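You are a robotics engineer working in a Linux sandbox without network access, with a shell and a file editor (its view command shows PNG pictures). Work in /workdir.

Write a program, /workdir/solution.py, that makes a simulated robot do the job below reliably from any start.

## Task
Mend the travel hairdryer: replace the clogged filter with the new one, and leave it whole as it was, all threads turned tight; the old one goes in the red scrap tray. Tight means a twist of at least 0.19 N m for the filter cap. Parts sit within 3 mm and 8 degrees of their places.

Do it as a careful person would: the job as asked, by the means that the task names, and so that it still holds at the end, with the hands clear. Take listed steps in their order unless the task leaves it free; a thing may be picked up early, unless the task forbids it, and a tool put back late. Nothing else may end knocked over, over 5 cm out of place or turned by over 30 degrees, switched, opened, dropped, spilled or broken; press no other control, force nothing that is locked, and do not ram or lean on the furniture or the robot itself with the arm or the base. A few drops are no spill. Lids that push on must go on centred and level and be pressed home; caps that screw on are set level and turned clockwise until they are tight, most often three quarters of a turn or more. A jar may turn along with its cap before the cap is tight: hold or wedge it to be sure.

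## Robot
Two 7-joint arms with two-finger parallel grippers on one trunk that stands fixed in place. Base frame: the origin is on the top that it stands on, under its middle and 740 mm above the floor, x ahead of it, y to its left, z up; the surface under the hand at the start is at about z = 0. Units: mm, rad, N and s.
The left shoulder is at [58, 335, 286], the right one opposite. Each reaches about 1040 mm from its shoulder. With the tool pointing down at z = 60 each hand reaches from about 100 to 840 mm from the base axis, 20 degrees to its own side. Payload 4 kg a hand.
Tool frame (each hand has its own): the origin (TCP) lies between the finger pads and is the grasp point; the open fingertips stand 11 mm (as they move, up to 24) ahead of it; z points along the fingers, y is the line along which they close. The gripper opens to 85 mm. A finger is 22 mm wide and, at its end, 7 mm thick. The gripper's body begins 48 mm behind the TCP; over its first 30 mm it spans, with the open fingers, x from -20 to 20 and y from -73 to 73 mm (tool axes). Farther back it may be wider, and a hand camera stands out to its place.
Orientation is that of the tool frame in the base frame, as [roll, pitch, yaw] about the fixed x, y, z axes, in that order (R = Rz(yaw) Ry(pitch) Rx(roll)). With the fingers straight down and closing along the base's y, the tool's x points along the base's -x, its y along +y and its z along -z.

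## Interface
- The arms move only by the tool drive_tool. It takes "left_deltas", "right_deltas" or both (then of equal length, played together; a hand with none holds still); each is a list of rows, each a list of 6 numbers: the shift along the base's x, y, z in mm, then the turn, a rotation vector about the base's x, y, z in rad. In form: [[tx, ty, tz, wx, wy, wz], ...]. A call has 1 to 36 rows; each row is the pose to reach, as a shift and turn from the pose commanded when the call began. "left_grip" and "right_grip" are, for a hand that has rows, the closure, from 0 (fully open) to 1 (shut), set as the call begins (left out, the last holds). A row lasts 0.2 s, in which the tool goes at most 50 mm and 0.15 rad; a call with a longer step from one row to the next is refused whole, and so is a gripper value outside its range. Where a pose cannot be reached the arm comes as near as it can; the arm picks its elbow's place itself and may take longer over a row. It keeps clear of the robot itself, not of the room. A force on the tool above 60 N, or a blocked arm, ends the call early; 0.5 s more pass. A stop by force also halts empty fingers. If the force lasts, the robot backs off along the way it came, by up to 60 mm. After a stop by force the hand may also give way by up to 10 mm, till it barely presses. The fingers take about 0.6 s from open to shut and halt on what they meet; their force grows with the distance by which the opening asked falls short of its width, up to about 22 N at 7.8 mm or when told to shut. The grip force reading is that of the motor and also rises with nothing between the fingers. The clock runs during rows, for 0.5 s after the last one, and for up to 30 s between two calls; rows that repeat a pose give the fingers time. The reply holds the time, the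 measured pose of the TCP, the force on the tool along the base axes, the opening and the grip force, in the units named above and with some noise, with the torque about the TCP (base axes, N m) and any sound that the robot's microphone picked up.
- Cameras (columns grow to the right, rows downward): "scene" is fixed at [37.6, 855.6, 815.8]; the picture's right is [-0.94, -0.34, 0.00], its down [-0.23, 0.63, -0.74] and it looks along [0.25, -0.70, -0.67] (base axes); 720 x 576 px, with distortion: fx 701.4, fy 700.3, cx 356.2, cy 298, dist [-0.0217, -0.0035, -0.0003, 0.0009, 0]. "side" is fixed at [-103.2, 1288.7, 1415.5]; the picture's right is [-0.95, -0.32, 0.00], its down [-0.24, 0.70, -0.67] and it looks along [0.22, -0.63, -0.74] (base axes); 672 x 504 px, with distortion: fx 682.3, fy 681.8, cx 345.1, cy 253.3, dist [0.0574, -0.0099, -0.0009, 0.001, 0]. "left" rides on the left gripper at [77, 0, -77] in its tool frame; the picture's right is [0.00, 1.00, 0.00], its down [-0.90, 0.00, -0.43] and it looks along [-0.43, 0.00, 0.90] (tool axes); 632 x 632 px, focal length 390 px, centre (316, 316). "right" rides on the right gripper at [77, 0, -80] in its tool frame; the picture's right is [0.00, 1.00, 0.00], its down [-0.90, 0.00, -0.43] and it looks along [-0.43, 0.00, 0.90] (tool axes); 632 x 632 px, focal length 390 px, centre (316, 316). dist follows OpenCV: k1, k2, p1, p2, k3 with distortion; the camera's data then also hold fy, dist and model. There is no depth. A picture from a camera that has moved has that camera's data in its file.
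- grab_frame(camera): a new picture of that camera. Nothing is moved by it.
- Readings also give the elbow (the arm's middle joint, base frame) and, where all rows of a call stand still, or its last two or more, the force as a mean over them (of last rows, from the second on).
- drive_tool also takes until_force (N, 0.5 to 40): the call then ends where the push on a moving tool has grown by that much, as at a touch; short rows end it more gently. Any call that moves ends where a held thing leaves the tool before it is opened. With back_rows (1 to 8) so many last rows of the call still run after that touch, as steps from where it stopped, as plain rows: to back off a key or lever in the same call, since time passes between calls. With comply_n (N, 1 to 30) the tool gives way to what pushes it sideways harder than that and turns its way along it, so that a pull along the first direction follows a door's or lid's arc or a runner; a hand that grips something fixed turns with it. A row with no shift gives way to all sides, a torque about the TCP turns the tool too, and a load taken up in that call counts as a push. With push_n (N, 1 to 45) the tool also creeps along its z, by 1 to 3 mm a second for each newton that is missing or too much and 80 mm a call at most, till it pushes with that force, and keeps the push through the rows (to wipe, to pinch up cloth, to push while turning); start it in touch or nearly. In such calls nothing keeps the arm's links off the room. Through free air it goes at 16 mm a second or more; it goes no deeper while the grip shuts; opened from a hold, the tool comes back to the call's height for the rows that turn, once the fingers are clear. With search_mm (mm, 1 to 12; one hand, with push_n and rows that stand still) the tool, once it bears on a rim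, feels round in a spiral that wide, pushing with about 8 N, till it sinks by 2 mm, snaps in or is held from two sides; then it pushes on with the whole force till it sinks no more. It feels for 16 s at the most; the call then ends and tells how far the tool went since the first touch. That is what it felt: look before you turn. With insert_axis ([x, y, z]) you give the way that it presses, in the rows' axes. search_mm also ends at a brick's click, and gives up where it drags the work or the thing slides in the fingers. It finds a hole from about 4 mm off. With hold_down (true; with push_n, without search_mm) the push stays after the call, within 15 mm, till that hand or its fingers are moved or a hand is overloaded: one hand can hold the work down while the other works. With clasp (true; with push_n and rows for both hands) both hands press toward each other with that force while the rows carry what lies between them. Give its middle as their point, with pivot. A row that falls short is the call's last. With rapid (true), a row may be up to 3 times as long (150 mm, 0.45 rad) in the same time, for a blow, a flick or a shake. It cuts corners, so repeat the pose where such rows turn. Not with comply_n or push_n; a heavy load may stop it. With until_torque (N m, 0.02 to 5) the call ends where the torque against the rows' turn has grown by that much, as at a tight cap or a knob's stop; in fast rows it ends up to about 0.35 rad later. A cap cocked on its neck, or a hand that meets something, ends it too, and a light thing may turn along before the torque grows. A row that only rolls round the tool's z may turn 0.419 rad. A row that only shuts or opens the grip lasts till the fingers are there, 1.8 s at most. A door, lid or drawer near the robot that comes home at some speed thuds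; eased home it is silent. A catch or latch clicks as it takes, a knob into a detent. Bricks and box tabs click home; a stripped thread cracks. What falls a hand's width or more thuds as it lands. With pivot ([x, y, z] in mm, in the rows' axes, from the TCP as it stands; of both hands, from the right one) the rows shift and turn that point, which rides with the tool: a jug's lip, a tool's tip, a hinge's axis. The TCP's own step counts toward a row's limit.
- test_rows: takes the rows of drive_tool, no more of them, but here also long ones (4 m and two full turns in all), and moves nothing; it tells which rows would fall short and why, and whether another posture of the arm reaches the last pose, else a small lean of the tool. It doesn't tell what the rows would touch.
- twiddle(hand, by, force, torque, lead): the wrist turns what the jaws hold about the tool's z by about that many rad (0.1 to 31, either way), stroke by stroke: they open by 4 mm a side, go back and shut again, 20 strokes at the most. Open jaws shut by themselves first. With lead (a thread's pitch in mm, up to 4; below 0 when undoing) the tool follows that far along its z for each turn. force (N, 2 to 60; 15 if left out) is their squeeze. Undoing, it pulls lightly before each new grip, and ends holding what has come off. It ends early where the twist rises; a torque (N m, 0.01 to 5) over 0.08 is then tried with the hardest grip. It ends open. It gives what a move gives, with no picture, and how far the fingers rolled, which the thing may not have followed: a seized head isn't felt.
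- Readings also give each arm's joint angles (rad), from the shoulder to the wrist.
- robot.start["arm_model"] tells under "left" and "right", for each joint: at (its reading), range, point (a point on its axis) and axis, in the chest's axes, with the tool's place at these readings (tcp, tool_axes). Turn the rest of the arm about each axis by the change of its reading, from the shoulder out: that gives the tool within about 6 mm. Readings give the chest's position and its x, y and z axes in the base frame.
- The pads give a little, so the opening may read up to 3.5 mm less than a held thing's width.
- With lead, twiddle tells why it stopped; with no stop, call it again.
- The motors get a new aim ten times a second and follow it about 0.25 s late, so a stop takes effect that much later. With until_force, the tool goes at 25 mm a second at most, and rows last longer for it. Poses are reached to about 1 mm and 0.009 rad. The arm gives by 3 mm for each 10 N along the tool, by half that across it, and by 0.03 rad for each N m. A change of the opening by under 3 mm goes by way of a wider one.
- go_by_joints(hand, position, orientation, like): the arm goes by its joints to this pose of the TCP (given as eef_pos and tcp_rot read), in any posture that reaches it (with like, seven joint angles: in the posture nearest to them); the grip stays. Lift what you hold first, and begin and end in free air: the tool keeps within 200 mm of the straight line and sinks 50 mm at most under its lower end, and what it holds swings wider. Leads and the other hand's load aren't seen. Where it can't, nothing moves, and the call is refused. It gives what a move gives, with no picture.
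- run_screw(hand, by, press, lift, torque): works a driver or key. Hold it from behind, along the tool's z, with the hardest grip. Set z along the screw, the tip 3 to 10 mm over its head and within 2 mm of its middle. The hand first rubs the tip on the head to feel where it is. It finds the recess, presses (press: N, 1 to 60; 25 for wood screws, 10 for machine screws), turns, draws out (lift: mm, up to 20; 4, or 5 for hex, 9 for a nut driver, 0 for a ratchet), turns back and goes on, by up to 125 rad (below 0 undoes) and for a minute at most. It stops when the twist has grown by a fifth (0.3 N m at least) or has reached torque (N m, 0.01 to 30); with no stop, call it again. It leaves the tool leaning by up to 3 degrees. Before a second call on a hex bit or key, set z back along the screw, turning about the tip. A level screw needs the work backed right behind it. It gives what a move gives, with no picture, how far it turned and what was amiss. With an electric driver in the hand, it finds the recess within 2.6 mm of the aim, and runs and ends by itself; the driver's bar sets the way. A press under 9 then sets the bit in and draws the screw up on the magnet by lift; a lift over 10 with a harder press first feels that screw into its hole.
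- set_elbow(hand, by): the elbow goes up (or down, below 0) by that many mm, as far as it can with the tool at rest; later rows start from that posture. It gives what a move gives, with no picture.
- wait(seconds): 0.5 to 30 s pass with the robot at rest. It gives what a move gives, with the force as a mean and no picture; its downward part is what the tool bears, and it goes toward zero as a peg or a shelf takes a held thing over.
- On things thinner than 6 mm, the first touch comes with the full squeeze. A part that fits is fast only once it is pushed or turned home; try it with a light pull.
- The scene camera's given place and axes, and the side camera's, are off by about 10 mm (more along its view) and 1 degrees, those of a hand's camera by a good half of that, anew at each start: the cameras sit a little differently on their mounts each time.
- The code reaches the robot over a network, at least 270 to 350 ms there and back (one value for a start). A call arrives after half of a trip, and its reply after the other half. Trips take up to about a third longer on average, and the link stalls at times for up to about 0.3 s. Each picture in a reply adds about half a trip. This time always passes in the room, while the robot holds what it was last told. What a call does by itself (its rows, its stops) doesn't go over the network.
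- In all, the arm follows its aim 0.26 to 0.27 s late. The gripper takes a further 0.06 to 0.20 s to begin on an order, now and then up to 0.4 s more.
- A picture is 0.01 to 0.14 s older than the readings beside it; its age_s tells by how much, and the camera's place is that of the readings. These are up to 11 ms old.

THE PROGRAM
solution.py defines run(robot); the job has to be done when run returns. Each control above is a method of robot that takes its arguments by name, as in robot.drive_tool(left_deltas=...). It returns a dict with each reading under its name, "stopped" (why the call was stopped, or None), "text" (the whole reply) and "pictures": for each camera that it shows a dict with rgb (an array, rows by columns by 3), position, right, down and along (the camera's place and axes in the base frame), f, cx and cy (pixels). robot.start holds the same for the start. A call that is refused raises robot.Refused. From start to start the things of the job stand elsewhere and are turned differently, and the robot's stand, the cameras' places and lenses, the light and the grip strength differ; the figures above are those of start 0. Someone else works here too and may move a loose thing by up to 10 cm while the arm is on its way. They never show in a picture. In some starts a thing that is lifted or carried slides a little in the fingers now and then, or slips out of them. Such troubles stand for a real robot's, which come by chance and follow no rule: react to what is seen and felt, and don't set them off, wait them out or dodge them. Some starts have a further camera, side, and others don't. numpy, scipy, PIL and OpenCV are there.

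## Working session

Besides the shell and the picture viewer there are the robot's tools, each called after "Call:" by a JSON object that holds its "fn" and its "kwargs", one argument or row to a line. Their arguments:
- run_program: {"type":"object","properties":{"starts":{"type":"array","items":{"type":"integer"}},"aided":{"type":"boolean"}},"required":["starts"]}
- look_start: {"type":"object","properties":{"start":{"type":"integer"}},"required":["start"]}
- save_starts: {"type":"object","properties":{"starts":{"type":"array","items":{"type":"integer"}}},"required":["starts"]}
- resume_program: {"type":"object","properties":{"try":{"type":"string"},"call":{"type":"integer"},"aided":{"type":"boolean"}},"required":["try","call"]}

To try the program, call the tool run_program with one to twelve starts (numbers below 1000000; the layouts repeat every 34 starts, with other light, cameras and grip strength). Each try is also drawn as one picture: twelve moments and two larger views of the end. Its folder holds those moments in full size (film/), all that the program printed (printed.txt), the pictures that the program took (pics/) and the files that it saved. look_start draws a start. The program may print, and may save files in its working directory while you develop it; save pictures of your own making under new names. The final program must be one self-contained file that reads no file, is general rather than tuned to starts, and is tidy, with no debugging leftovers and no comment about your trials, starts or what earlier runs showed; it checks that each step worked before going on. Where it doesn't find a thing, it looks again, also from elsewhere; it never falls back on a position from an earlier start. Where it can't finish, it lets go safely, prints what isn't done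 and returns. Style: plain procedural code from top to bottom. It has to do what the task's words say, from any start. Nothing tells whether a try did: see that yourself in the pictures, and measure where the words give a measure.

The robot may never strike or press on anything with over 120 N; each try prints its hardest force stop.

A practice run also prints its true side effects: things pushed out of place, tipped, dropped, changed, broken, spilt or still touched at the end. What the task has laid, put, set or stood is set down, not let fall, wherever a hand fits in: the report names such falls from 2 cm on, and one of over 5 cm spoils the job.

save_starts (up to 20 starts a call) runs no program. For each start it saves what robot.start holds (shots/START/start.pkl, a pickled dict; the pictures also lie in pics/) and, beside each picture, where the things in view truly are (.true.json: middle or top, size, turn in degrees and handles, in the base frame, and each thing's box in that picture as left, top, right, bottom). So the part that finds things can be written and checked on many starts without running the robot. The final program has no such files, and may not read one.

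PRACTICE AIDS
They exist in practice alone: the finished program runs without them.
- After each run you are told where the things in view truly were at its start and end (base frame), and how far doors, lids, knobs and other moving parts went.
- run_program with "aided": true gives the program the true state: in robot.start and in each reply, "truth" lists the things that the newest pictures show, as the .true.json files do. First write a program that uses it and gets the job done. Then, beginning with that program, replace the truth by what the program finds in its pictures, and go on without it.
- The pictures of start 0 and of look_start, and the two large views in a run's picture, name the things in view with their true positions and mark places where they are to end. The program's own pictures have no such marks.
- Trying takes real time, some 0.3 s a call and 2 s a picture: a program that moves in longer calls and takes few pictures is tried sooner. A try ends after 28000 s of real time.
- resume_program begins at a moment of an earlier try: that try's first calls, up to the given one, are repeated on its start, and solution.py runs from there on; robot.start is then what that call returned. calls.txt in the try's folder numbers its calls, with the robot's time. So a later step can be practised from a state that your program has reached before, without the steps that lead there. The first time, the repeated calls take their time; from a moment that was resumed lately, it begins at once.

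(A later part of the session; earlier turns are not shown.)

Call:
{"fn": "run_program", "kwargs": {
  "starts": [3412,3413,3414,3415,3416,3417,3418,3419,3420,3421,3422,3423]
}}

```text
start 3412: the program ran to its end; ended at 322 s after 120 calls; force stops 0; side effects: none; picture: runs/034_start3412/film.png
truly, at the start (base frame, mm): new filter middle [272.0, 171.0, 11.0], turned -93.0 degrees; filter cap middle [203.0, 303.0, 151.0], turned 0.0 degrees; clogged filter middle [203.0, 303.0, 149.0], turned 0.0 degrees; scrap tray top [141.0, 190.0, 4.0], turned -109.0 degrees; travel dryer middle [268.0, 303.0, 77.0], turned 0.0 degrees; dryer leaflet middle [568.0, 190.0, 133.0], turned -90.0 degrees; long pin row middle [265.0, -17.0, 14.0], turned -94.0 degrees; long pin row middle [265.0, -62.0, 14.0], turned -90.0 degrees; short pin row middle [265.0, -107.0, 14.0], turned -86.0 degrees; long pin row middle [182.0, -37.0, 14.0], turned -94.0 degrees; long pin row middle [265.0, -152.0, 14.0], turned -94.0 degrees; short pin row middle [265.0, -197.0, 14.0], turned -90.0 degrees; red scrap tray middle [141.0, 190.0, 13.0], turned -109.0 degrees
truly, at the end (base frame, mm): new filter middle [204.0, 303.0, 149.0], turned -81.0 degrees; filter cap middle [204.0, 303.0, 151.0], turned -2.0 degrees; clogged filter middle [141.0, 192.0, 15.0], turned -27.0 degrees; scrap tray top [141.0, 190.0, 4.0], turned -109.0 degrees; travel dryer middle [269.0, 304.0, 77.0], turned 0.0 degrees; red scrap tray middle [141.0, 190.0, 13.0], turned -109.0 degrees; dryer leaflet middle [568.0, 190.0, 133.0], turned -90.0 degrees; long pin row middle [265.0, -17.0, 14.0], turned -94.0 degrees; long pin row middle [182.0, -37.0, 14.0], turned -94.0 degrees
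Done: find the dryer, the new filter and the tray
Done: take the cap off
Done: put the clogged filter in the tray
Done: fit the new filter
Done: screw the cap on tight

start 3413: the program ran to its end; ended at 349 s after 153 calls; force stops 0; side effects: none; picture: runs/034_start3413/film.png
truly, at the start (base frame, mm): new filter middle [304.0, 165.0, 11.0], turned -124.0 degrees; filter cap middle [203.0, 303.0, 151.0], turned 0.0 degrees; clogged filter middle [203.0, 303.0, 149.0], turned 0.0 degrees; scrap tray top [182.0, 152.0, 4.0], turned -97.0 degrees; dryer leaflet middle [520.0, 175.0, 133.0], turned -91.0 degrees; long pin row middle [265.0, -17.0, 14.0], turned -94.0 degrees; long pin row middle [265.0, -62.0, 14.0], turned -90.0 degrees; travel dryer middle [268.0, 303.0, 77.0], turned 0.0 degrees; short pin row middle [265.0, -107.0, 14.0], turned -86.0 degrees; long pin row middle [182.0, -37.0, 14.0], turned -94.0 degrees; long pin row middle [265.0, -152.0, 14.0], turned -94.0 degrees; red scrap tray middle [182.0, 152.0, 13.0], turned -97.0 degrees; short pin row middle [265.0, -197.0, 14.0], turned -90.0 degrees; brush body middle [182.0, -197.0, 7.0], turned -90.0 degrees; long pin row middle [265.0, -242.0, 14.0], turned -86.0 degrees; hairbrush leaflet middle [581.0, -267.0, 133.0], turned -90.0 degrees
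truly, at the end (base frame, mm): new filter middle [204.0, 304.0, 149.0], turned 141.0 degrees; filter cap middle [204.0, 304.0, 151.0], turned -2.0 degrees; clogged filter middle [183.0, 151.0, 15.0], turned -26.0 degrees; scrap tray top [182.0, 152.0, 4.0], turned -97.0 degrees; travel dryer middle [269.0, 303.0, 77.0], turned -1.0 degrees; red scrap tray middle [182.0, 152.0, 13.0], turned -97.0 degrees; dryer leaflet middle [520.0, 175.0, 133.0], turned -91.0 degrees; long pin row middle [265.0, -17.0, 14.0], turned -94.0 degrees; long pin row middle [182.0, -37.0, 14.0], turned -94.0 degrees
Done: find the dryer, the new filter and the tray
Done: take the cap off
Done: put the clogged filter in the tray
Done: fit the new filter
Done: screw the cap on tight

start 3414: the program ran to its end; ended at 341 s after 135 calls; force stops 0; side effects: none; picture: runs/034_start3414/film.png
truly, at the start (base frame, mm): new filter middle [367.0, 209.0, 11.0], turned -100.0 degrees; filter cap middle [203.0, 303.0, 151.0], turned 0.0 degrees; clogged filter middle [203.0, 303.0, 149.0], turned 0.0 degrees; scrap tray top [166.0, 163.0, 4.0], turned -105.0 degrees; long pin row middle [265.0, -17.0, 14.0], turned -94.0 degrees; long pin row middle [265.0, -62.0, 14.0], turned -90.0 degrees; short pin row middle [265.0, -107.0, 14.0], turned -86.0 degrees; dryer leaflet middle [563.0, 188.0, 133.0], turned -92.0 degrees; long pin row middle [265.0, -152.0, 14.0], turned -94.0 degrees; long pin row middle [182.0, -37.0, 14.0], turned -94.0 degrees; short pin row middle [265.0, -197.0, 14.0], turned -90.0 degrees; travel dryer middle [268.0, 303.0, 77.0], turned 0.0 degrees; brush body middle [182.0, -197.0, 7.0], turned -90.0 degrees; red scrap tray middle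 [166.0, 163.0, 13.0], turned -105.0 degrees; long pin row middle [265.0, -242.0, 14.0], turned -86.0 degrees; hairbrush leaflet middle [581.0, -267.0, 133.0], turned -90.0 degrees
truly, at the end (base frame, mm): new filter middle [205.0, 303.0, 149.0], turned -116.0 degrees; filter cap middle [204.0, 302.0, 151.0], turned 32.0 degrees; clogged filter middle [165.0, 164.0, 15.0], turned -56.0 degrees; scrap tray top [166.0, 163.0, 4.0], turned -105.0 degrees; travel dryer middle [269.0, 304.0, 77.0], turned 1.0 degrees; red scrap tray middle [166.0, 163.0, 13.0], turned -105.0 degrees; dryer leaflet middle [563.0, 188.0, 133.0], turned -92.0 degrees; long pin row middle [265.0, -17.0, 14.0], turned -94.0 degrees; long pin row middle [182.0, -37.0, 14.0], turned -94.0 degrees
Done: find the dryer, the new filter and the tray
Done: take the cap off
Done: put the clogged filter in the tray
Done: fit the new filter
Setback: the cap is not where it was
Done: screw the cap on tight

start 3415: the program ran to its end; ended at 396 s after 160 calls; force stops 0; side effects: none; picture: runs/034_start3415/film.png
truly, at the start (base frame, mm): new filter middle [275.0, 433.0, 11.0], turned -16.0 degrees; filter cap middle [153.0, 553.0, 151.0], turned 0.0 degrees; clogged filter middle [153.0, 553.0, 149.0], turned 0.0 degrees; scrap tray top [31.0, 498.0, 4.0], turned 79.0 degrees; hairbrush leaflet middle [531.0, -17.0, 133.0], turned -90.0 degrees; travel dryer middle [218.0, 553.0, 77.0], turned 0.0 degrees; red scrap tray middle [31.0, 498.0, 13.0], turned 79.0 degrees; short pin row middle [215.0, 53.0, 14.0], turned -90.0 degrees; long pin row middle [215.0, 8.0, 14.0], turned -86.0 degrees; long pin row middle [215.0, 98.0, 14.0], turned -94.0 degrees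; short pin row middle [215.0, 143.0, 14.0], turned -86.0 degrees
truly, at the end (base frame, mm): new filter middle [155.0, 553.0, 149.0], turned 98.0 degrees; filter cap middle [154.0, 553.0, 151.0], turned 3.0 degrees; clogged filter middle [29.0, 500.0, 15.0], turned -77.0 degrees; scrap tray top [31.0, 498.0, 4.0], turned 79.0 degrees; travel dryer middle [219.0, 553.0, 77.0], turned 0.0 degrees; red scrap tray middle [31.0, 498.0, 13.0], turned 79.0 degrees; dryer leaflet middle [494.0, 439.0, 133.0], turned -89.0 degrees; long pin row middle [215.0, 233.0, 14.0], turned -94.0 degrees; peg block middle [207.0, -192.0, 10.0], turned -90.0 degrees; long pin row middle [132.0, 213.0, 14.0], turned -94.0 degrees
Done: find the dryer, the new filter and the tray
Done: take the cap off
Done: put the clogged filter in the tray
Setback: the new filter has to be taken again from straight above
Done: fit the new filter
Done: screw the cap on tight

start 3416: the program ran to its end; ended at 317 s after 117 calls; force stops 0; side effects: none; picture: runs/034_start3416/film.png
truly, at the start (base frame, mm): new filter middle [285.0, 189.0, 11.0], turned 176.0 degrees; filter cap middle [203.0, 303.0, 151.0], turned 0.0 degrees; clogged filter middle [203.0, 303.0, 149.0], turned 0.0 degrees; scrap tray top [129.0, 184.0, 4.0], turned -55.0 degrees; travel dryer middle [268.0, 303.0, 77.0], turned 0.0 degrees; dryer leaflet middle [562.0, 180.0, 133.0], turned -91.0 degrees; long pin row middle [265.0, -17.0, 14.0], turned -94.0 degrees; long pin row middle [265.0, -62.0, 14.0], turned -90.0 degrees; short pin row middle [265.0, -107.0, 14.0], turned -86.0 degrees; long pin row middle [182.0, -37.0, 14.0], turned -94.0 degrees; long pin row middle [265.0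, -152.0, 14.0], turned -94.0 degrees; short pin row middle [265.0, -197.0, 14.0], turned -90.0 degrees
truly, at the end (base frame, mm): new filter middle [205.0, 303.0, 149.0], turned 51.0 degrees; filter cap middle [204.0, 303.0, 151.0], turned 3.0 degrees; clogged filter middle [131.0, 184.0, 15.0], turned -19.0 degrees; scrap tray top [129.0, 184.0, 4.0], turned -55.0 degrees; travel dryer middle [269.0, 303.0, 77.0], turned 0.0 degrees; red scrap tray middle [129.0, 184.0, 13.0], turned -55.0 degrees; dryer leaflet middle [562.0, 180.0, 133.0], turned -91.0 degrees; long pin row middle [265.0, -17.0, 14.0], turned -94.0 degrees; long pin row middle [182.0, -37.0, 14.0], turned -94.0 degrees
Done: find the dryer, the new filter and the tray
Done: take the cap off
Done: put the clogged filter in the tray
Done: fit the new filter
Done: screw the cap on tight

start 3417: the program ran to its end; ended at 385 s after 160 calls; force stops 0; side effects: none; picture: runs/034_start3417/film.png
truly, at the start (base frame, mm): new filter middle [212.0, 383.0, 11.0], turned 142.0 degrees; filter cap middle [153.0, 553.0, 151.0], turned 0.0 degrees; clogged filter middle [153.0, 553.0, 149.0], turned 0.0 degrees; scrap tray top [42.0, 504.0, 4.0], turned 180.0 degrees; hairbrush leaflet middle [531.0, -17.0, 133.0], turned -90.0 degrees; travel dryer middle [218.0, 553.0, 77.0], turned 0.0 degrees; long pin row middle [215.0, 8.0, 14.0], turned -86.0 degrees; short pin row middle [215.0, 53.0, 14.0], turned -90.0 degrees; long pin row middle [215.0, 98.0, 14.0], turned -94.0 degrees; brush grip middle [213.0, -85.0, 9.0], turned -85.0 degrees; short pin row middle [215.0, 143.0, 14.0], turned -86.0 degrees; red scrap tray middle [42.0, 504.0, 13.0], turned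 180.0 degrees; long pin row middle [215.0, 188.0, 14.0], turned -90.0 degrees; brush body middle [132.0, 53.0, 7.0], turned -90.0 degrees; peg block middle [207.0, -192.0, 10.0], turned -90.0 degrees; long pin row middle [215.0, 233.0, 14.0], turned -94.0 degrees
truly, at the end (base frame, mm): new filter middle [154.0, 552.0, 149.0], turned 148.0 degrees; filter cap middle [154.0, 552.0, 151.0], turned 8.0 degrees; clogged filter middle [43.0, 507.0, 15.0], turned 45.0 degrees; scrap tray top [43.0, 504.0, 4.0], turned 180.0 degrees; travel dryer middle [219.0, 553.0, 77.0], turned 1.0 degrees; red scrap tray middle [43.0, 504.0, 13.0], turned 180.0 degrees; peg block middle [207.0, -192.0, 10.0], turned -90.0 degrees; long pin row middle [215.0, 233.0, 14.0], turned -94.0 degrees; dryer leaflet middle [520.0, 430.0, 133.0], turned -94.0 degrees; long pin row middle [132.0, 213.0, 14.0], turned -94.0 degrees
Done: find the dryer, the new filter and the tray
Done: take the cap off
Done: put the clogged filter in the tray
Setback: the new filter is not where it was
Setback: the new filter has to be taken again from straight above
Done: fit the new filter
Done: screw the cap on tight

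start 3418: the program ran to its end; ended at 339 s after 137 calls; force stops 0; side effects: none; picture: runs/034_start3418/film.png
truly, at the start (base frame, mm): new filter middle [349.0, 202.0, 11.0], turned -151.0 degrees; filter cap middle [203.0, 303.0, 151.0], turned 0.0 degrees; clogged filter middle [203.0, 303.0, 149.0], turned 0.0 degrees; scrap tray top [217.0, 187.0, 4.0], turned 180.0 degrees; dryer leaflet middle [582.0, 171.0, 133.0], turned -90.0 degrees; long pin row middle [265.0, -17.0, 14.0], turned -94.0 degrees; long pin row middle [265.0, -62.0, 14.0], turned -90.0 degrees; travel dryer middle [268.0, 303.0, 77.0], turned 0.0 degrees; short pin row middle [265.0, -107.0, 14.0], turned -86.0 degrees; long pin row middle [182.0, -37.0, 14.0], turned -94.0 degrees; red scrap tray middle [217.0, 187.0, 13.0], turned 180.0 degrees; long pin row middle [265.0, -152.0, 14.0], turned -94.0 degrees; short pin row middle [265.0, -197.0, 14.0], turned -90.0 degrees; brush body middle [182.0, -197.0, 7.0], turned -90.0 degrees; long pin row middle [265.0, -242.0, 14.0], turned -86.0 degrees; hairbrush leaflet middle [581.0, -267.0, 133.0], turned -90.0 degrees
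truly, at the end (base frame, mm): new filter middle [205.0, 304.0, 149.0], turned -62.0 degrees; filter cap middle [204.0, 304.0, 151.0], turned 3.0 degrees; clogged filter middle [217.0, 187.0, 15.0], turned -104.0 degrees; scrap tray top [217.0, 187.0, 4.0], turned 180.0 degrees; travel dryer middle [269.0, 303.0, 77.0], turned 0.0 degrees; red scrap tray middle [217.0, 187.0, 13.0], turned 180.0 degrees; long pin row middle [265.0, -17.0, 14.0], turned -94.0 degrees; long pin row middle [182.0, -37.0, 14.0], turned -94.0 degrees; dryer leaflet middle [582.0, 171.0, 133.0], turned -90.0 degrees
Done: find the dryer, the new filter and the tray
Done: take the cap off
Done: put the clogged filter in the tray
Done: fit the new filter
Done: screw the cap on tight

start 3419: the program ran to its end; ended at 320 s after 109 calls; force stops 0; side effects: none; picture: runs/034_start3419/film.png
truly, at the start (base frame, mm): new filter middle [348.0, 477.0, 11.0], turned 77.0 degrees; filter cap middle [153.0, 553.0, 151.0], turned 0.0 degrees; clogged filter middle [153.0, 553.0, 149.0], turned 0.0 degrees; scrap tray top [205.0, 365.0, 4.0], turned -73.0 degrees; hairbrush leaflet middle [531.0, -17.0, 133.0], turned -90.0 degrees; travel dryer middle [218.0, 553.0, 77.0], turned 0.0 degrees; short pin row middle [215.0, 53.0, 14.0], turned -90.0 degrees; long pin row middle [215.0, 8.0, 14.0], turned -86.0 degrees; long pin row middle [215.0, 98.0, 14.0], turned -94.0 degrees; short pin row middle [215.0, 143.0, 14.0], turned -86.0 degrees
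truly, at the end (base frame, mm): new filter middle [154.0, 553.0, 149.0], turned -154.0 degrees; filter cap middle [154.0, 553.0, 151.0], turned -15.0 degrees; clogged filter middle [209.0, 364.0, 15.0], turned -52.0 degrees; scrap tray top [205.0, 365.0, 4.0], turned -73.0 degrees; travel dryer middle [219.0, 553.0, 77.0], turned 0.0 degrees; red scrap tray middle [205.0, 365.0, 13.0], turned -73.0 degrees; dryer leaflet middle [510.0, 440.0, 133.0], turned -92.0 degrees; peg block middle [207.0, -192.0, 10.0], turned -90.0 degrees; long pin row middle [215.0, 233.0, 14.0], turned -94.0 degrees; long pin row middle [132.0, 213.0, 14.0], turned -94.0 degrees
Done: find the dryer, the new filter and the tray
Done: take the cap off
Done: put the clogged filter in the tray
Done: fit the new filter
Done: screw the cap on tight

start 3420: the program ran to its end; ended at 330 s after 124 calls; force stops 0; side effects: none; picture: runs/034_start3420/film.png
truly, at the start (base frame, mm): new filter middle [210.0, 178.0, 11.0], turned -99.0 degrees; filter cap middle [253.0, 303.0, 151.0], turned 0.0 degrees; clogged filter middle [253.0, 303.0, 149.0], turned 0.0 degrees; scrap tray top [359.0, 189.0, 4.0], turned -35.0 degrees; travel dryer middle [318.0, 303.0, 77.0], turned 0.0 degrees; long pin row middle [315.0, -17.0, 14.0], turned -94.0 degrees; dryer leaflet middle [601.0, 191.0, 133.0], turned -90.0 degrees; red scrap tray middle [359.0, 189.0, 13.0], turned -35.0 degrees; long pin row middle [315.0, -62.0, 14.0], turned -90.0 degrees; long pin row middle [232.0, -37.0, 14.0], turned -94.0 degrees; short pin row middle [315.0, -107.0, 14.0], turned -86.0 degrees; long pin row middle [315.0, -152.0, 14.0], turned -94.0 degrees
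truly, at the end (base frame, mm): new filter middle [255.0, 302.0, 149.0], turned -41.0 degrees; filter cap middle [254.0, 303.0, 151.0], turned -7.0 degrees; clogged filter middle [360.0, 189.0, 15.0], turned -27.0 degrees; scrap tray top [359.0, 189.0, 4.0], turned -35.0 degrees; travel dryer middle [319.0, 303.0, 77.0], turned 0.0 degrees; red scrap tray middle [359.0, 189.0, 13.0], turned -35.0 degrees; dryer leaflet middle [601.0, 191.0, 133.0], turned -90.0 degrees; long pin row middle [315.0, -17.0, 14.0], turned -94.0 degrees; long pin row middle [232.0, -37.0, 14.0], turned -94.0 degrees
Done: find the dryer, the new filter and the tray
Done: take the cap off
Done: put the clogged filter in the tray
Done: fit the new filter
Done: screw the cap on tight

start 3421: the program ran to its end; ended at 316 s after 117 calls; force stops 0; side effects: none; picture: runs/034_start3421/film.png
truly, at the start (base frame, mm): new filter middle [337.0, 218.0, 11.0], turned -110.0 degrees; filter cap middle [203.0, 303.0, 151.0], turned 0.0 degrees; clogged filter middle [203.0, 303.0, 149.0], turned 0.0 degrees; scrap tray top [175.0, 127.0, 4.0], turned -57.0 degrees; dryer leaflet middle [573.0, 177.0, 133.0], turned -93.0 degrees; travel dryer middle [268.0, 303.0, 77.0], turned 0.0 degrees; long pin row middle [265.0, -17.0, 14.0], turned -94.0 degrees; long pin row middle [265.0, -62.0, 14.0], turned -90.0 degrees; hairbrush leaflet middle [581.0, -267.0, 133.0], turned -90.0 degrees; short pin row middle [265.0, -107.0, 14.0], turned -86.0 degrees; long pin row middle [265.0, -152.0, 14.0], turned -94.0 degrees
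truly, at the end (base frame, mm): new filter middle [204.0, 303.0, 149.0], turned 11.0 degrees; filter cap middle [203.0, 303.0, 151.0], turned -4.0 degrees; clogged filter middle [171.0, 127.0, 15.0], turned -11.0 degrees; scrap tray top [175.0, 127.0, 4.0], turned -57.0 degrees; travel dryer middle [268.0, 303.0, 77.0], turned 0.0 degrees; red scrap tray middle [175.0, 127.0, 13.0], turned -57.0 degrees; long pin row middle [265.0, -17.0, 14.0], turned -94.0 degrees; dryer leaflet middle [573.0, 177.0, 133.0], turned -93.0 degrees; long pin row middle [182.0, -37.0, 14.0], turned -94.0 degrees
Done: find the dryer, the new filter and the tray
Done: take the cap off
Done: put the clogged filter in the tray
Done: fit the new filter
Done: screw the cap on tight

start 3422: the program ran to its end; ended at 325 s after 122 calls; force stops 0; side effects: none; picture: runs/034_start3422/film.png
truly, at the start (base frame, mm): new filter middle [199.0, 65.0, 11.0], turned 36.0 degrees; filter cap middle [203.0, 303.0, 151.0], turned 0.0 degrees; clogged filter middle [203.0, 303.0, 149.0], turned 0.0 degrees; scrap tray top [196.0, 178.0, 4.0], turned -14.0 degrees; long pin row middle [265.0, -17.0, 14.0], turned -94.0 degrees; long pin row middle [265.0, -62.0, 14.0], turned -90.0 degrees; dryer leaflet middle [581.0, 183.0, 133.0], turned -90.0 degrees; short pin row middle [265.0, -107.0, 14.0], turned -86.0 degrees; long pin row middle [182.0, -37.0, 14.0], turned -94.0 degrees; travel dryer middle [268.0, 303.0, 77.0], turned 0.0 degrees; long pin row middle [265.0, -152.0, 14.0], turned -94.0 degrees; red scrap tray middle [196.0, 178.0, 13.0], turned -14.0 degrees; short pin row middle [265.0, -197.0, 14.0], turned -90.0 degrees; brush body middle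 [182.0, -197.0, 7.0], turned -90.0 degrees; hairbrush leaflet middle [581.0, -267.0, 133.0], turned -90.0 degrees
truly, at the end (base frame, mm): new filter middle [204.0, 303.0, 149.0], turned 7.0 degrees; filter cap middle [204.0, 303.0, 151.0], turned -3.0 degrees; clogged filter middle [194.0, 179.0, 15.0], turned 3.0 degrees; scrap tray top [196.0, 178.0, 4.0], turned -14.0 degrees; travel dryer middle [269.0, 303.0, 77.0], turned 0.0 degrees; red scrap tray middle [196.0, 178.0, 13.0], turned -14.0 degrees; long pin row middle [265.0, -17.0, 14.0], turned -94.0 degrees; long pin row middle [182.0, -37.0, 14.0], turned -94.0 degrees; dryer leaflet middle [581.0, 183.0, 133.0], turned -90.0 degrees
Done: find the dryer, the new filter and the tray
Done: take the cap off
Done: put the clogged filter in the tray
Done: fit the new filter
Done: screw the cap on tight

start 3423: the program ran to its end; ended at 384 s after 160 calls; force stops 0; side effects: none; picture: runs/034_start3423/film.png
truly, at the start (base frame, mm): new filter middle [202.0, 625.0, 11.0], turned -72.0 degrees; filter cap middle [153.0, 553.0, 151.0], turned 0.0 degrees; clogged filter middle [153.0, 553.0, 149.0], turned 0.0 degrees; scrap tray top [181.0, 353.0, 4.0], turned 91.0 degrees; hairbrush leaflet middle [531.0, -17.0, 133.0], turned -90.0 degrees; long pin row middle [215.0, 8.0, 14.0], turned -86.0 degrees; short pin row middle [215.0, 53.0, 14.0], turned -90.0 degrees; long pin row middle [215.0, 98.0, 14.0], turned -94.0 degrees; brush grip middle [213.0, -85.0, 9.0], turned -85.0 degrees; short pin row middle [215.0, 143.0, 14.0], turned -86.0 degrees; travel dryer middle [218.0, 553.0, 77.0], turned 0.0 degrees; long pin row middle [215.0, 188.0, 14.0],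 turned -90.0 degrees; brush body middle [132.0, 53.0, 7.0], turned -90.0 degrees; peg block middle [207.0, -192.0, 10.0], turned -90.0 degrees; long pin row middle [215.0, 233.0, 14.0], turned -94.0 degrees; long pin row middle [132.0, 213.0, 14.0], turned -94.0 degrees
truly, at the end (base frame, mm): new filter middle [153.0, 553.0, 149.0], turned -101.0 degrees; filter cap middle [154.0, 552.0, 151.0], turned -133.0 degrees; clogged filter middle [178.0, 358.0, 15.0], turned -68.0 degrees; scrap tray top [181.0, 353.0, 4.0], turned 91.0 degrees; travel dryer middle [219.0, 553.0, 77.0], turned 1.0 degrees; red scrap tray middle [181.0, 353.0, 13.0], turned 91.0 degrees; dryer leaflet middle [486.0, 423.0, 133.0], turned -92.0 degrees; peg block middle [207.0, -192.0, 10.0], turned -90.0 degrees; long pin row middle [215.0, 233.0, 14.0], turned -94.0 degrees; long pin row middle [132.0, 213.0, 14.0], turned -94.0 degrees
Done: find the dryer, the new filter and the tray
Done: take the cap off
Done: put the clogged filter in the tray
Done: fit the new filter
Setback: the cap is not where it was
Setback: the cap has to be taken again from straight above
Done: screw the cap on tight
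```

View /workdir/runs/034_start3423/film.png

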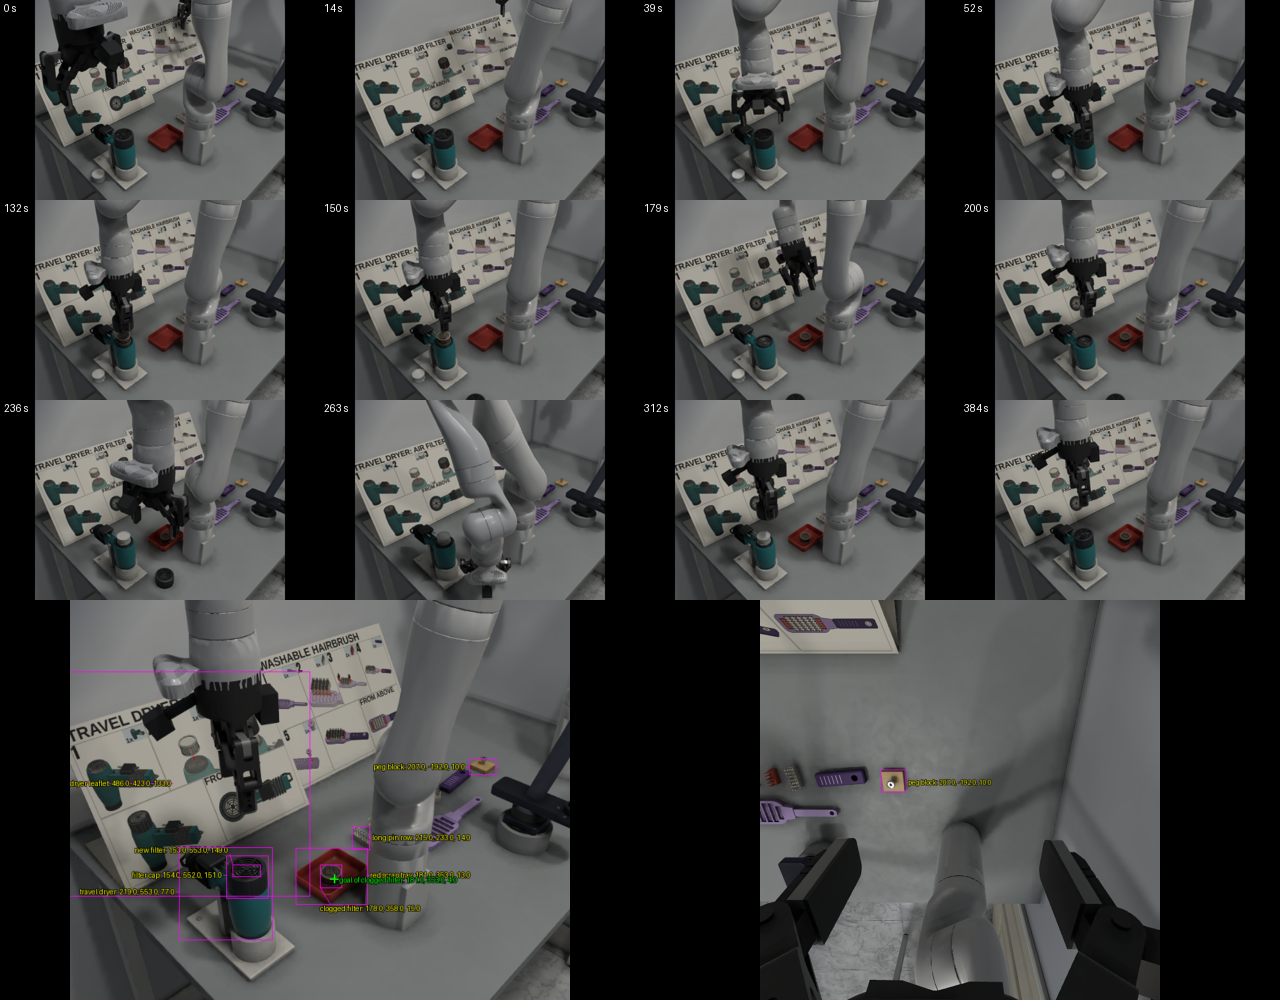

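Call:
{"fn": "run_program", "kwargs": {
  "starts": [3424,3425,3426,3427,3428,3429,3430,3431,3432,3433,5014,5021]
}}

```text
start 3424: the program ran to its end; ended at 337 s after 129 calls; force stops 0; side effects: none; picture: runs/035_start3424/film.png
truly, at the start (base frame, mm): new filter middle [381.0, 192.0, 11.0], turned -102.0 degrees; filter cap middle [203.0, 303.0, 151.0], turned 0.0 degrees; clogged filter middle [203.0, 303.0, 149.0], turned 0.0 degrees; scrap tray top [193.0, 179.0, 4.0], turned -59.0 degrees; dryer leaflet middle [558.0, 184.0, 133.0], turned -94.0 degrees; long pin row middle [265.0, -17.0, 14.0], turned -94.0 degrees; long pin row middle [265.0, -62.0, 14.0], turned -90.0 degrees; travel dryer middle [268.0, 303.0, 77.0], turned 0.0 degrees; short pin row middle [265.0, -107.0, 14.0], turned -86.0 degrees; long pin row middle [182.0, -37.0, 14.0], turned -94.0 degrees; red scrap tray middle [193.0, 179.0, 13.0], turned -59.0 degrees; long pin row middle [265.0, -152.0, 14.0], turned -94.0 degrees; short pin row middle [265.0, -197.0, 14.0], turned -90.0 degrees; brush body middle [182.0, -197.0, 7.0], turned -90.0 degrees
truly, at the end (base frame, mm): new filter middle [205.0, 303.0, 149.0], turned 122.0 degrees; filter cap middle [204.0, 303.0, 151.0], turned -12.0 degrees; clogged filter middle [195.0, 179.0, 15.0], turned -11.0 degrees; scrap tray top [193.0, 179.0, 4.0], turned -59.0 degrees; travel dryer middle [269.0, 303.0, 77.0], turned 1.0 degrees; red scrap tray middle [193.0, 179.0, 13.0], turned -59.0 degrees; dryer leaflet middle [558.0, 184.0, 133.0], turned -94.0 degrees; long pin row middle [265.0, -17.0, 14.0], turned -94.0 degrees; long pin row middle [182.0, -37.0, 14.0], turned -94.0 degrees
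Done: find the dryer, the new filter and the tray
Done: take the cap off
Done: put the clogged filter in the tray
Setback: the new filter is not where it was
Done: fit the new filter
Done: screw the cap on tight

start 3425: the program ran to its end; ended at 339 s after 133 calls; force stops 0; side effects: none; picture: runs/035_start3425/film.png
truly, at the start (base frame, mm): new filter middle [366.0, 216.0, 11.0], turned -4.0 degrees; filter cap middle [203.0, 303.0, 151.0], turned 0.0 degrees; clogged filter middle [203.0, 303.0, 149.0], turned 0.0 degrees; scrap tray top [121.0, 186.0, 4.0], turned -90.0 degrees; long pin row middle [265.0, -17.0, 14.0], turned -94.0 degrees; dryer leaflet middle [535.0, 178.0, 133.0], turned -88.0 degrees; long pin row middle [265.0, -62.0, 14.0], turned -90.0 degrees; short pin row middle [265.0, -107.0, 14.0], turned -86.0 degrees; long pin row middle [265.0, -152.0, 14.0], turned -94.0 degrees; long pin row middle [182.0, -37.0, 14.0], turned -94.0 degrees; short pin row middle [265.0, -197.0, 14.0], turned -90.0 degrees; travel dryer middle [268.0, 303.0, 77.0], turned 0.0 degrees; brush body middle [182.0, -197.0, 7.0], turned -90.0 degrees; long pin row middle [265.0, -242.0, 14.0], turned -86.0 degrees; hairbrush leaflet middle [581.0, -267.0, 133.0], turned -90.0 degrees; red scrap tray middle [121.0, 186.0, 13.0], turned -90.0 degrees
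truly, at the end (base frame, mm): new filter middle [205.0, 302.0, 149.0], turned -21.0 degrees; filter cap middle [204.0, 303.0, 151.0], turned -1.0 degrees; clogged filter middle [121.0, 184.0, 15.0], turned -18.0 degrees; scrap tray top [121.0, 186.0, 4.0], turned -90.0 degrees; travel dryer middle [269.0, 304.0, 77.0], turned 1.0 degrees; red scrap tray middle [121.0, 186.0, 13.0], turned -90.0 degrees; dryer leaflet middle [535.0, 178.0, 133.0], turned -88.0 degrees; long pin row middle [265.0, -17.0, 14.0], turned -94.0 degrees; long pin row middle [182.0, -37.0, 14.0], turned -94.0 degrees
Done: find the dryer, the new filter and the tray
Done: take the cap off
Done: put the clogged filter in the tray
Done: fit the new filter
Done: screw the cap on tight

start 3426: the program ran to its end; ended at 369 s after 151 calls; force stops 0; side effects: none; picture: runs/035_start3426/film.png
truly, at the start (base frame, mm): new filter middle [153.0, 629.0, 11.0], turned 77.0 degrees; filter cap middle [153.0, 553.0, 151.0], turned 0.0 degrees; clogged filter middle [153.0, 553.0, 149.0], turned 0.0 degrees; scrap tray top [189.0, 419.0, 4.0], turned -71.0 degrees; hairbrush leaflet middle [531.0, -17.0, 133.0], turned -90.0 degrees; short pin row middle [215.0, 53.0, 14.0], turned -90.0 degrees; long pin row middle [215.0, 8.0, 14.0], turned -86.0 degrees; travel dryer middle [218.0, 553.0, 77.0], turned 0.0 degrees; long pin row middle [215.0, 98.0, 14.0], turned -94.0 degrees; short pin row middle [215.0, 143.0, 14.0], turned -86.0 degrees; brush grip middle [213.0, -85.0, 9.0], turned -85.0 degrees; long pin row middle [215.0, 188.0, 14.0], turned -90.0 degrees; long pin row middle [215.0, 233.0, 14.0], turned -94.0 degrees; brush body middle [132.0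, 53.0, 7.0], turned -90.0 degrees; long pin row middle [132.0, 213.0, 14.0], turned -94.0 degrees; peg block middle [207.0, -192.0, 10.0], turned -90.0 degrees
truly, at the end (base frame, mm): new filter middle [153.0, 554.0, 149.0], turned -111.0 degrees; filter cap middle [153.0, 554.0, 151.0], turned 0.0 degrees; clogged filter middle [195.0, 421.0, 15.0], turned -28.0 degrees; scrap tray top [188.0, 419.0, 4.0], turned -71.0 degrees; travel dryer middle [218.0, 553.0, 77.0], turned -1.0 degrees; red scrap tray middle [188.0, 419.0, 13.0], turned -71.0 degrees; dryer leaflet middle [462.0, 430.0, 133.0], turned -87.0 degrees; long pin row middle [215.0, 233.0, 14.0], turned -94.0 degrees; peg block middle [207.0, -192.0, 10.0], turned -90.0 degrees; long pin row middle [132.0, 213.0, 14.0], turned -94.0 degrees
Done: find the dryer, the new filter and the tray
Done: take the cap off
Done: put the clogged filter in the tray
Setback: the new filter has to be taken again from straight above
Done: fit the new filter
Done: screw the cap on tight

start 3427: the program ran to its end; ended at 323 s after 121 calls; force stops 0; side effects: none; picture: runs/035_start3427/film.png
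truly, at the start (base frame, mm): new filter middle [350.0, 178.0, 11.0], turned -22.0 degrees; filter cap middle [253.0, 303.0, 151.0], turned 0.0 degrees; clogged filter middle [253.0, 303.0, 149.0], turned 0.0 degrees; scrap tray top [240.0, 153.0, 4.0], turned -99.0 degrees; travel dryer middle [318.0, 303.0, 77.0], turned 0.0 degrees; long pin row middle [315.0, -17.0, 14.0], turned -94.0 degrees; long pin row middle [315.0, -62.0, 14.0], turned -90.0 degrees; dryer leaflet middle [601.0, 184.0, 133.0], turned -89.0 degrees; long pin row middle [232.0, -37.0, 14.0], turned -94.0 degrees; red scrap tray middle [240.0, 153.0, 13.0], turned -99.0 degrees; short pin row middle [315.0, -107.0, 14.0], turned -86.0 degrees; long pin row middle [315.0, -152.0, 14.0], turned -94.0 degrees; short pin row middle [315.0, -197.0, 14.0], turned -90.0 degrees; brush body middle [232.0, -197.0, 7.0], turned -90.0 degrees
truly, at the end (base frame, mm): new filter middle [255.0, 303.0, 149.0], turned 5.0 degrees; filter cap middle [254.0, 303.0, 151.0], turned -1.0 degrees; clogged filter middle [240.0, 152.0, 15.0], turned -78.0 degrees; scrap tray top [240.0, 153.0, 4.0], turned -99.0 degrees; travel dryer middle [319.0, 303.0, 77.0], turned 0.0 degrees; red scrap tray middle [240.0, 153.0, 13.0], turned -99.0 degrees; dryer leaflet middle [601.0, 184.0, 133.0], turned -89.0 degrees; long pin row middle [315.0, -17.0, 14.0], turned -94.0 degrees; long pin row middle [232.0, -37.0, 14.0], turned -94.0 degrees
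Done: find the dryer, the new filter and the tray
Done: take the cap off
Done: put the clogged filter in the tray
Done: fit the new filter
Done: screw the cap on tight

start 3428: the program ran to its end; ended at 318 s after 120 calls; force stops 0; side effects: none; picture: runs/035_start3428/film.png
truly, at the start (base frame, mm): new filter middle [351.0, 190.0, 11.0], turned 134.0 degrees; filter cap middle [203.0, 303.0, 151.0], turned 0.0 degrees; clogged filter middle [203.0, 303.0, 149.0], turned 0.0 degrees; scrap tray top [203.0, 124.0, 4.0], turned 52.0 degrees; dryer leaflet middle [555.0, 181.0, 133.0], turned -90.0 degrees; long pin row middle [265.0, -17.0, 14.0], turned -94.0 degrees; long pin row middle [265.0, -62.0, 14.0], turned -90.0 degrees; short pin row middle [265.0, -107.0, 14.0], turned -86.0 degrees; long pin row middle [182.0, -37.0, 14.0], turned -94.0 degrees; red scrap tray middle [203.0, 124.0, 13.0], turned 52.0 degrees; long pin row middle [265.0, -152.0, 14.0], turned -94.0 degrees; travel dryer middle [268.0, 303.0, 77.0], turned 0.0 degrees; short pin row middle [265.0, -197.0, 14.0], turned -90.0 degrees; brush body middle [182.0, -197.0, 7.0], turned -90.0 degrees; long pin row middle [265.0, -242.0, 14.0], turned -86.0 degrees; hairbrush leaflet middle [581.0, -267.0, 133.0], turned -90.0 degrees
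truly, at the end (base frame, mm): new filter middle [204.0, 304.0, 149.0], turned 115.0 degrees; filter cap middle [204.0, 304.0, 151.0], turned -3.0 degrees; clogged filter middle [204.0, 123.0, 15.0], turned 84.0 degrees; scrap tray top [203.0, 124.0, 4.0], turned 52.0 degrees; travel dryer middle [269.0, 303.0, 77.0], turned -1.0 degrees; red scrap tray middle [203.0, 124.0, 13.0], turned 52.0 degrees; dryer leaflet middle [555.0, 181.0, 133.0], turned -90.0 degrees; long pin row middle [265.0, -17.0, 14.0], turned -94.0 degrees; long pin row middle [182.0, -37.0, 14.0], turned -94.0 degrees
Done: find the dryer, the new filter and the tray
Done: take the cap off
Done: put the clogged filter in the tray
Done: fit the new filter
Done: screw the cap on tight

start 3429: the program ran to its end; ended at 360 s after 147 calls; force stops 0; side effects: none; picture: runs/035_start3429/film.png
truly, at the start (base frame, mm): new filter middle [373.0, 196.0, 11.0], turned 161.0 degrees; filter cap middle [203.0, 303.0, 151.0], turned 0.0 degrees; clogged filter middle [203.0, 303.0, 149.0], turned 0.0 degrees; scrap tray top [183.0, 104.0, 4.0], turned 171.0 degrees; travel dryer middle [268.0, 303.0, 77.0], turned 0.0 degrees; long pin row middle [265.0, -17.0, 14.0], turned -94.0 degrees; long pin row middle [265.0, -62.0, 14.0], turned -90.0 degrees; short pin row middle [265.0, -107.0, 14.0], turned -86.0 degrees; dryer leaflet middle [576.0, 188.0, 133.0], turned -89.0 degrees; long pin row middle [265.0, -152.0, 14.0], turned -94.0 degrees; long pin row middle [182.0, -37.0, 14.0], turned -94.0 degrees; red scrap tray middle [183.0, 104.0, 13.0], turned 171.0 degrees; short pin row middle [265.0, -197.0, 14.0], turned -90.0 degrees; hairbrush leaflet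 middle [581.0, -267.0, 133.0], turned -90.0 degrees; brush body middle [182.0, -197.0, 7.0], turned -90.0 degrees; long pin row middle [265.0, -242.0, 14.0], turned -86.0 degrees
truly, at the end (base frame, mm): new filter middle [203.0, 304.0, 149.0], turned 144.0 degrees; filter cap middle [203.0, 304.0, 151.0], turned -2.0 degrees; clogged filter middle [185.0, 104.0, 15.0], turned 32.0 degrees; scrap tray top [183.0, 104.0, 4.0], turned 171.0 degrees; travel dryer middle [268.0, 303.0, 77.0], turned -1.0 degrees; red scrap tray middle [183.0, 104.0, 13.0], turned 171.0 degrees; long pin row middle [265.0, -17.0, 14.0], turned -94.0 degrees; dryer leaflet middle [576.0, 188.0, 133.0], turned -89.0 degrees; long pin row middle [182.0, -37.0, 14.0], turned -94.0 degrees
Done: find the dryer, the new filter and the tray
Done: take the cap off
Done: put the clogged filter in the tray
Done: fit the new filter
Done: screw the cap on tight

start 3430: the program ran to its end; ended at 396 s after 158 calls; force stops 0; side effects: none; picture: runs/035_start3430/film.png
truly, at the start (base frame, mm): new filter middle [96.0, 631.0, 11.0], turned -45.0 degrees; filter cap middle [153.0, 553.0, 151.0], turned 0.0 degrees; clogged filter middle [153.0, 553.0, 149.0], turned 0.0 degrees; scrap tray top [237.0, 428.0, 4.0], turned -104.0 degrees; hairbrush leaflet middle [531.0, -17.0, 133.0], turned -90.0 degrees; long pin row middle [215.0, 8.0, 14.0], turned -86.0 degrees; short pin row middle [215.0, 53.0, 14.0], turned -90.0 degrees; long pin row middle [215.0, 98.0, 14.0], turned -94.0 degrees; brush grip middle [213.0, -85.0, 9.0], turned -85.0 degrees; short pin row middle [215.0, 143.0, 14.0], turned -86.0 degrees; long pin row middle [215.0, 188.0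, 14.0], turned -90.0 degrees; travel dryer middle [218.0, 553.0, 77.0], turned 0.0 degrees; brush body middle [132.0, 53.0, 7.0], turned -90.0 degrees; long pin row middle [215.0, 233.0, 14.0], turned -94.0 degrees; peg block middle [207.0, -192.0, 10.0], turned -90.0 degrees; long pin row middle [132.0, 213.0, 14.0], turned -94.0 degrees
truly, at the end (base frame, mm): new filter middle [155.0, 552.0, 149.0], turned -91.0 degrees; filter cap middle [154.0, 552.0, 151.0], turned -7.0 degrees; clogged filter middle [241.0, 424.0, 15.0], turned 98.0 degrees; scrap tray top [237.0, 428.0, 4.0], turned -104.0 degrees; travel dryer middle [219.0, 553.0, 77.0], turned 1.0 degrees; red scrap tray middle [237.0, 428.0, 13.0], turned -104.0 degrees; dryer leaflet middle [449.0, 424.0, 133.0], turned -91.0 degrees; peg block middle [207.0, -192.0, 10.0], turned -90.0 degrees; long pin row middle [215.0, 233.0, 14.0], turned -94.0 degrees; long pin row middle [132.0, 213.0, 14.0], turned -94.0 degrees
Done: find the dryer, the new filter and the tray
Done: take the cap off
Done: put the clogged filter in the tray
Done: fit the new filter
Setback: the cap is not where it was
Setback: the cap has to be taken again from straight above
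Done: screw the cap on tight

start 3431: the program ran to its end; ended at 324 s after 119 calls; force stops 0; side effects: none; picture: runs/035_start3431/film.png
truly, at the start (base frame, mm): new filter middle [308.0, 142.0, 11.0], turned 123.0 degrees; filter cap middle [203.0, 303.0, 151.0], turned 0.0 degrees; clogged filter middle [203.0, 303.0, 149.0], turned 0.0 degrees; scrap tray top [198.0, 172.0, 4.0], turned -103.0 degrees; dryer leaflet middle [581.0, 183.0, 133.0], turned -90.0 degrees; travel dryer middle [268.0, 303.0, 77.0], turned 0.0 degrees; long pin row middle [265.0, -17.0, 14.0], turned -94.0 degrees; long pin row middle [265.0, -62.0, 14.0], turned -90.0 degrees; short pin row middle [265.0, -107.0, 14.0], turned -86.0 degrees
truly, at the end (base frame, mm): new filter middle [204.0, 303.0, 149.0], turned 75.0 degrees; filter cap middle [203.0, 302.0, 151.0], turned -1.0 degrees; clogged filter middle [197.0, 172.0, 15.0], turned 122.0 degrees; scrap tray top [198.0, 172.0, 4.0], turned -103.0 degrees; travel dryer middle [268.0, 304.0, 77.0], turned 1.0 degrees; red scrap tray middle [198.0, 172.0, 13.0], turned -103.0 degrees; long pin row middle [265.0, -17.0, 14.0], turned -94.0 degrees; long pin row middle [182.0, -37.0, 14.0], turned -94.0 degrees; dryer leaflet middle [581.0, 183.0, 133.0], turned -90.0 degrees
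Done: find the dryer, the new filter and the tray
Done: take the cap off
Done: put the clogged filter in the tray
Done: fit the new filter
Done: screw the cap on tight

start 3432: the program ran to its end; ended at 329 s after 126 calls; force stops 0; side effects: none; picture: runs/035_start3432/film.png
truly, at the start (base frame, mm): new filter middle [385.0, 156.0, 11.0], turned 175.0 degrees; filter cap middle [203.0, 303.0, 151.0], turned 0.0 degrees; scrap tray top [163.0, 158.0, 4.0], turned -78.0 degrees; long pin row middle [265.0, -17.0, 14.0], turned -94.0 degrees; long pin row middle [265.0, -62.0, 14.0], turned -90.0 degrees; short pin row middle [265.0, -107.0, 14.0], turned -86.0 degrees; dryer leaflet middle [577.0, 187.0, 133.0], turned -90.0 degrees; long pin row middle [182.0, -37.0, 14.0], turned -94.0 degrees; long pin row middle [265.0, -152.0, 14.0], turned -94.0 degrees; travel dryer middle [268.0, 303.0, 77.0], turned 0.0 degrees; short pin row middle [265.0, -197.0, 14.0], turned -90.0 degrees; red scrap tray middle [163.0, 158.0, 13.0], turned -78.0 degrees; brush body middle [182.0, -197.0, 7.0], turned -90.0 degrees; long pin row middle [265.0, -242.0, 14.0], turned -86.0 degrees; hairbrush leaflet middle [581.0, -267.0, 133.0], turned -90.0 degrees
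truly, at the end (base frame, mm): new filter middle [205.0, 304.0, 149.0], turned 115.0 degrees; filter cap middle [204.0, 303.0, 151.0], turned -15.0 degrees; clogged filter middle [162.0, 158.0, 15.0], turned -9.0 degrees; scrap tray top [163.0, 158.0, 4.0], turned -78.0 degrees; travel dryer middle [269.0, 303.0, 77.0], turned 0.0 degrees; red scrap tray middle [163.0, 158.0, 13.0], turned -78.0 degrees; long pin row middle [265.0, -17.0, 14.0], turned -94.0 degrees; dryer leaflet middle [577.0, 187.0, 133.0], turned -90.0 degrees; long pin row middle [182.0, -37.0, 14.0], turned -94.0 degrees
Done: find the dryer, the new filter and the tray
Done: take the cap off
Done: put the clogged filter in the tray
Done: fit the new filter
Done: screw the cap on tight

start 3433: the program ran to its end; ended at 326 s after 116 calls; force stops 0; side effects: none; picture: runs/035_start3433/film.png
truly, at the start (base frame, mm): new filter middle [295.0, 201.0, 11.0], turned -176.0 degrees; filter cap middle [203.0, 303.0, 151.0], turned 0.0 degrees; clogged filter middle [203.0, 303.0, 149.0], turned 0.0 degrees; scrap tray top [158.0, 112.0, 4.0], turned 22.0 degrees; long pin row middle [265.0, -17.0, 14.0], turned -94.0 degrees; long pin row middle [265.0, -62.0, 14.0], turned -90.0 degrees; dryer leaflet middle [541.0, 187.0, 133.0], turned -94.0 degrees; short pin row middle [265.0, -107.0, 14.0], turned -86.0 degrees; travel dryer middle [268.0, 303.0, 77.0], turned 0.0 degrees; long pin row middle [182.0, -37.0, 14.0], turned -94.0 degrees; long pin row middle [265.0, -152.0, 14.0], turned -94.0 degrees; short pin row middle [265.0, -197.0, 14.0], turned -90.0 degrees; red scrap tray middle [158.0, 112.0, 13.0], turned 22.0 degrees; brush body middle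 [182.0, -197.0, 7.0], turned -90.0 degrees; long pin row middle [265.0, -242.0, 14.0], turned -86.0 degrees; hairbrush leaflet middle [581.0, -267.0, 133.0], turned -90.0 degrees
truly, at the end (base frame, mm): new filter middle [203.0, 303.0, 149.0], turned -81.0 degrees; filter cap middle [204.0, 303.0, 151.0], turned -3.0 degrees; clogged filter middle [158.0, 112.0, 15.0], turned 66.0 degrees; scrap tray top [158.0, 112.0, 4.0], turned 22.0 degrees; travel dryer middle [269.0, 303.0, 77.0], turned 0.0 degrees; red scrap tray middle [158.0, 112.0, 13.0], turned 22.0 degrees; dryer leaflet middle [541.0, 187.0, 133.0], turned -94.0 degrees; long pin row middle [265.0, -17.0, 14.0], turned -94.0 degrees; long pin row middle [182.0, -37.0, 14.0], turned -94.0 degrees
Done: find the dryer, the new filter and the tray
Done: take the cap off
Done: put the clogged filter in the tray
Done: fit the new filter
Done: screw the cap on tight

start 5014: the program ran to its end; ended at 335 s after 130 calls; force stops 0; side effects: none; picture: runs/035_start5014/film.png
truly, at the start (base frame, mm): new filter middle [285.0, 189.0, 11.0], turned 176.0 degrees; filter cap middle [203.0, 303.0, 151.0], turned 0.0 degrees; clogged filter middle [203.0, 303.0, 149.0], turned 0.0 degrees; scrap tray top [129.0, 184.0, 4.0], turned -55.0 degrees; long pin row middle [265.0, -17.0, 14.0], turned -94.0 degrees; long pin row middle [265.0, -62.0, 14.0], turned -90.0 degrees; dryer leaflet middle [562.0, 180.0, 133.0], turned -91.0 degrees; short pin row middle [265.0, -107.0, 14.0], turned -86.0 degrees; long pin row middle [265.0, -152.0, 14.0], turned -94.0 degrees; long pin row middle [182.0, -37.0, 14.0], turned -94.0 degrees; travel dryer middle [268.0, 303.0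, 77.0], turned 0.0 degrees; short pin row middle [265.0, -197.0, 14.0], turned -90.0 degrees; brush body middle [182.0, -197.0, 7.0], turned -90.0 degrees; long pin row middle [265.0, -242.0, 14.0], turned -86.0 degrees; hairbrush leaflet middle [581.0, -267.0, 133.0], turned -90.0 degrees; red scrap tray middle [129.0, 184.0, 13.0], turned -55.0 degrees
truly, at the end (base frame, mm): new filter middle [205.0, 304.0, 149.0], turned 116.0 degrees; filter cap middle [204.0, 304.0, 151.0], turned -2.0 degrees; clogged filter middle [130.0, 183.0, 15.0], turned -19.0 degrees; scrap tray top [129.0, 184.0, 4.0], turned -55.0 degrees; travel dryer middle [269.0, 303.0, 77.0], turned -1.0 degrees; red scrap tray middle [129.0, 184.0, 13.0], turned -55.0 degrees; dryer leaflet middle [562.0, 180.0, 133.0], turned -91.0 degrees; long pin row middle [265.0, -17.0, 14.0], turned -94.0 degrees; long pin row middle [182.0, -37.0, 14.0], turned -94.0 degrees
Done: find the dryer, the new filter and the tray
Done: take the cap off
Done: put the clogged filter in the tray
Setback: the new filter is not where it was
Done: fit the new filter
Done: screw the cap on tight

start 5021: the program ran to its end; ended at 385 s after 155 calls; force stops 0; side effects: none; picture: runs/035_start5021/film.png
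truly, at the start (base frame, mm): new filter middle [202.0, 625.0, 11.0], turned -72.0 degrees; filter cap middle [153.0, 553.0, 151.0], turned 0.0 degrees; clogged filter middle [153.0, 553.0, 149.0], turned 0.0 degrees; scrap tray top [181.0, 353.0, 4.0], turned 91.0 degrees; hairbrush leaflet middle [531.0, -17.0, 133.0], turned -90.0 degrees; travel dryer middle [218.0, 553.0, 77.0], turned 0.0 degrees; short pin row middle [215.0, 53.0, 14.0], turned -90.0 degrees; long pin row middle [215.0, 8.0, 14.0], turned -86.0 degrees; long pin row middle [215.0, 98.0, 14.0], turned -94.0 degrees; short pin row middle [215.0, 143.0, 14.0], turned -86.0 degrees; long pin row middle [215.0, 188.0, 14.0], turned -90.0 degrees; brush grip middle [213.0, -85.0, 9.0], turned -85.0 degrees; long pin row middle [215.0, 233.0, 14.0], turned -94.0 degrees; brush body middle [132.0, 53.0, 7.0], turned -90.0 degrees
truly, at the end (base frame, mm): new filter middle [154.0, 552.0, 149.0], turned 169.0 degrees; filter cap middle [154.0, 553.0, 151.0], turned 0.0 degrees; clogged filter middle [181.0, 353.0, 15.0], turned -56.0 degrees; scrap tray top [181.0, 353.0, 4.0], turned 91.0 degrees; travel dryer middle [219.0, 553.0, 77.0], turned 1.0 degrees; red scrap tray middle [181.0, 353.0, 13.0], turned 91.0 degrees; dryer leaflet middle [486.0, 423.0, 133.0], turned -92.0 degrees; peg block middle [207.0, -192.0, 10.0], turned -90.0 degrees; long pin row middle [215.0, 233.0, 14.0], turned -94.0 degrees; long pin row middle [132.0, 213.0, 14.0], turned -94.0 degrees
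Done: find the dryer, the new filter and the tray
Done: take the cap off
Done: put the clogged filter in the tray
Setback: the new filter has to be taken again from straight above
Setback: the new filter is not where it was
Done: fit the new filter
Done: screw the cap on tight
```

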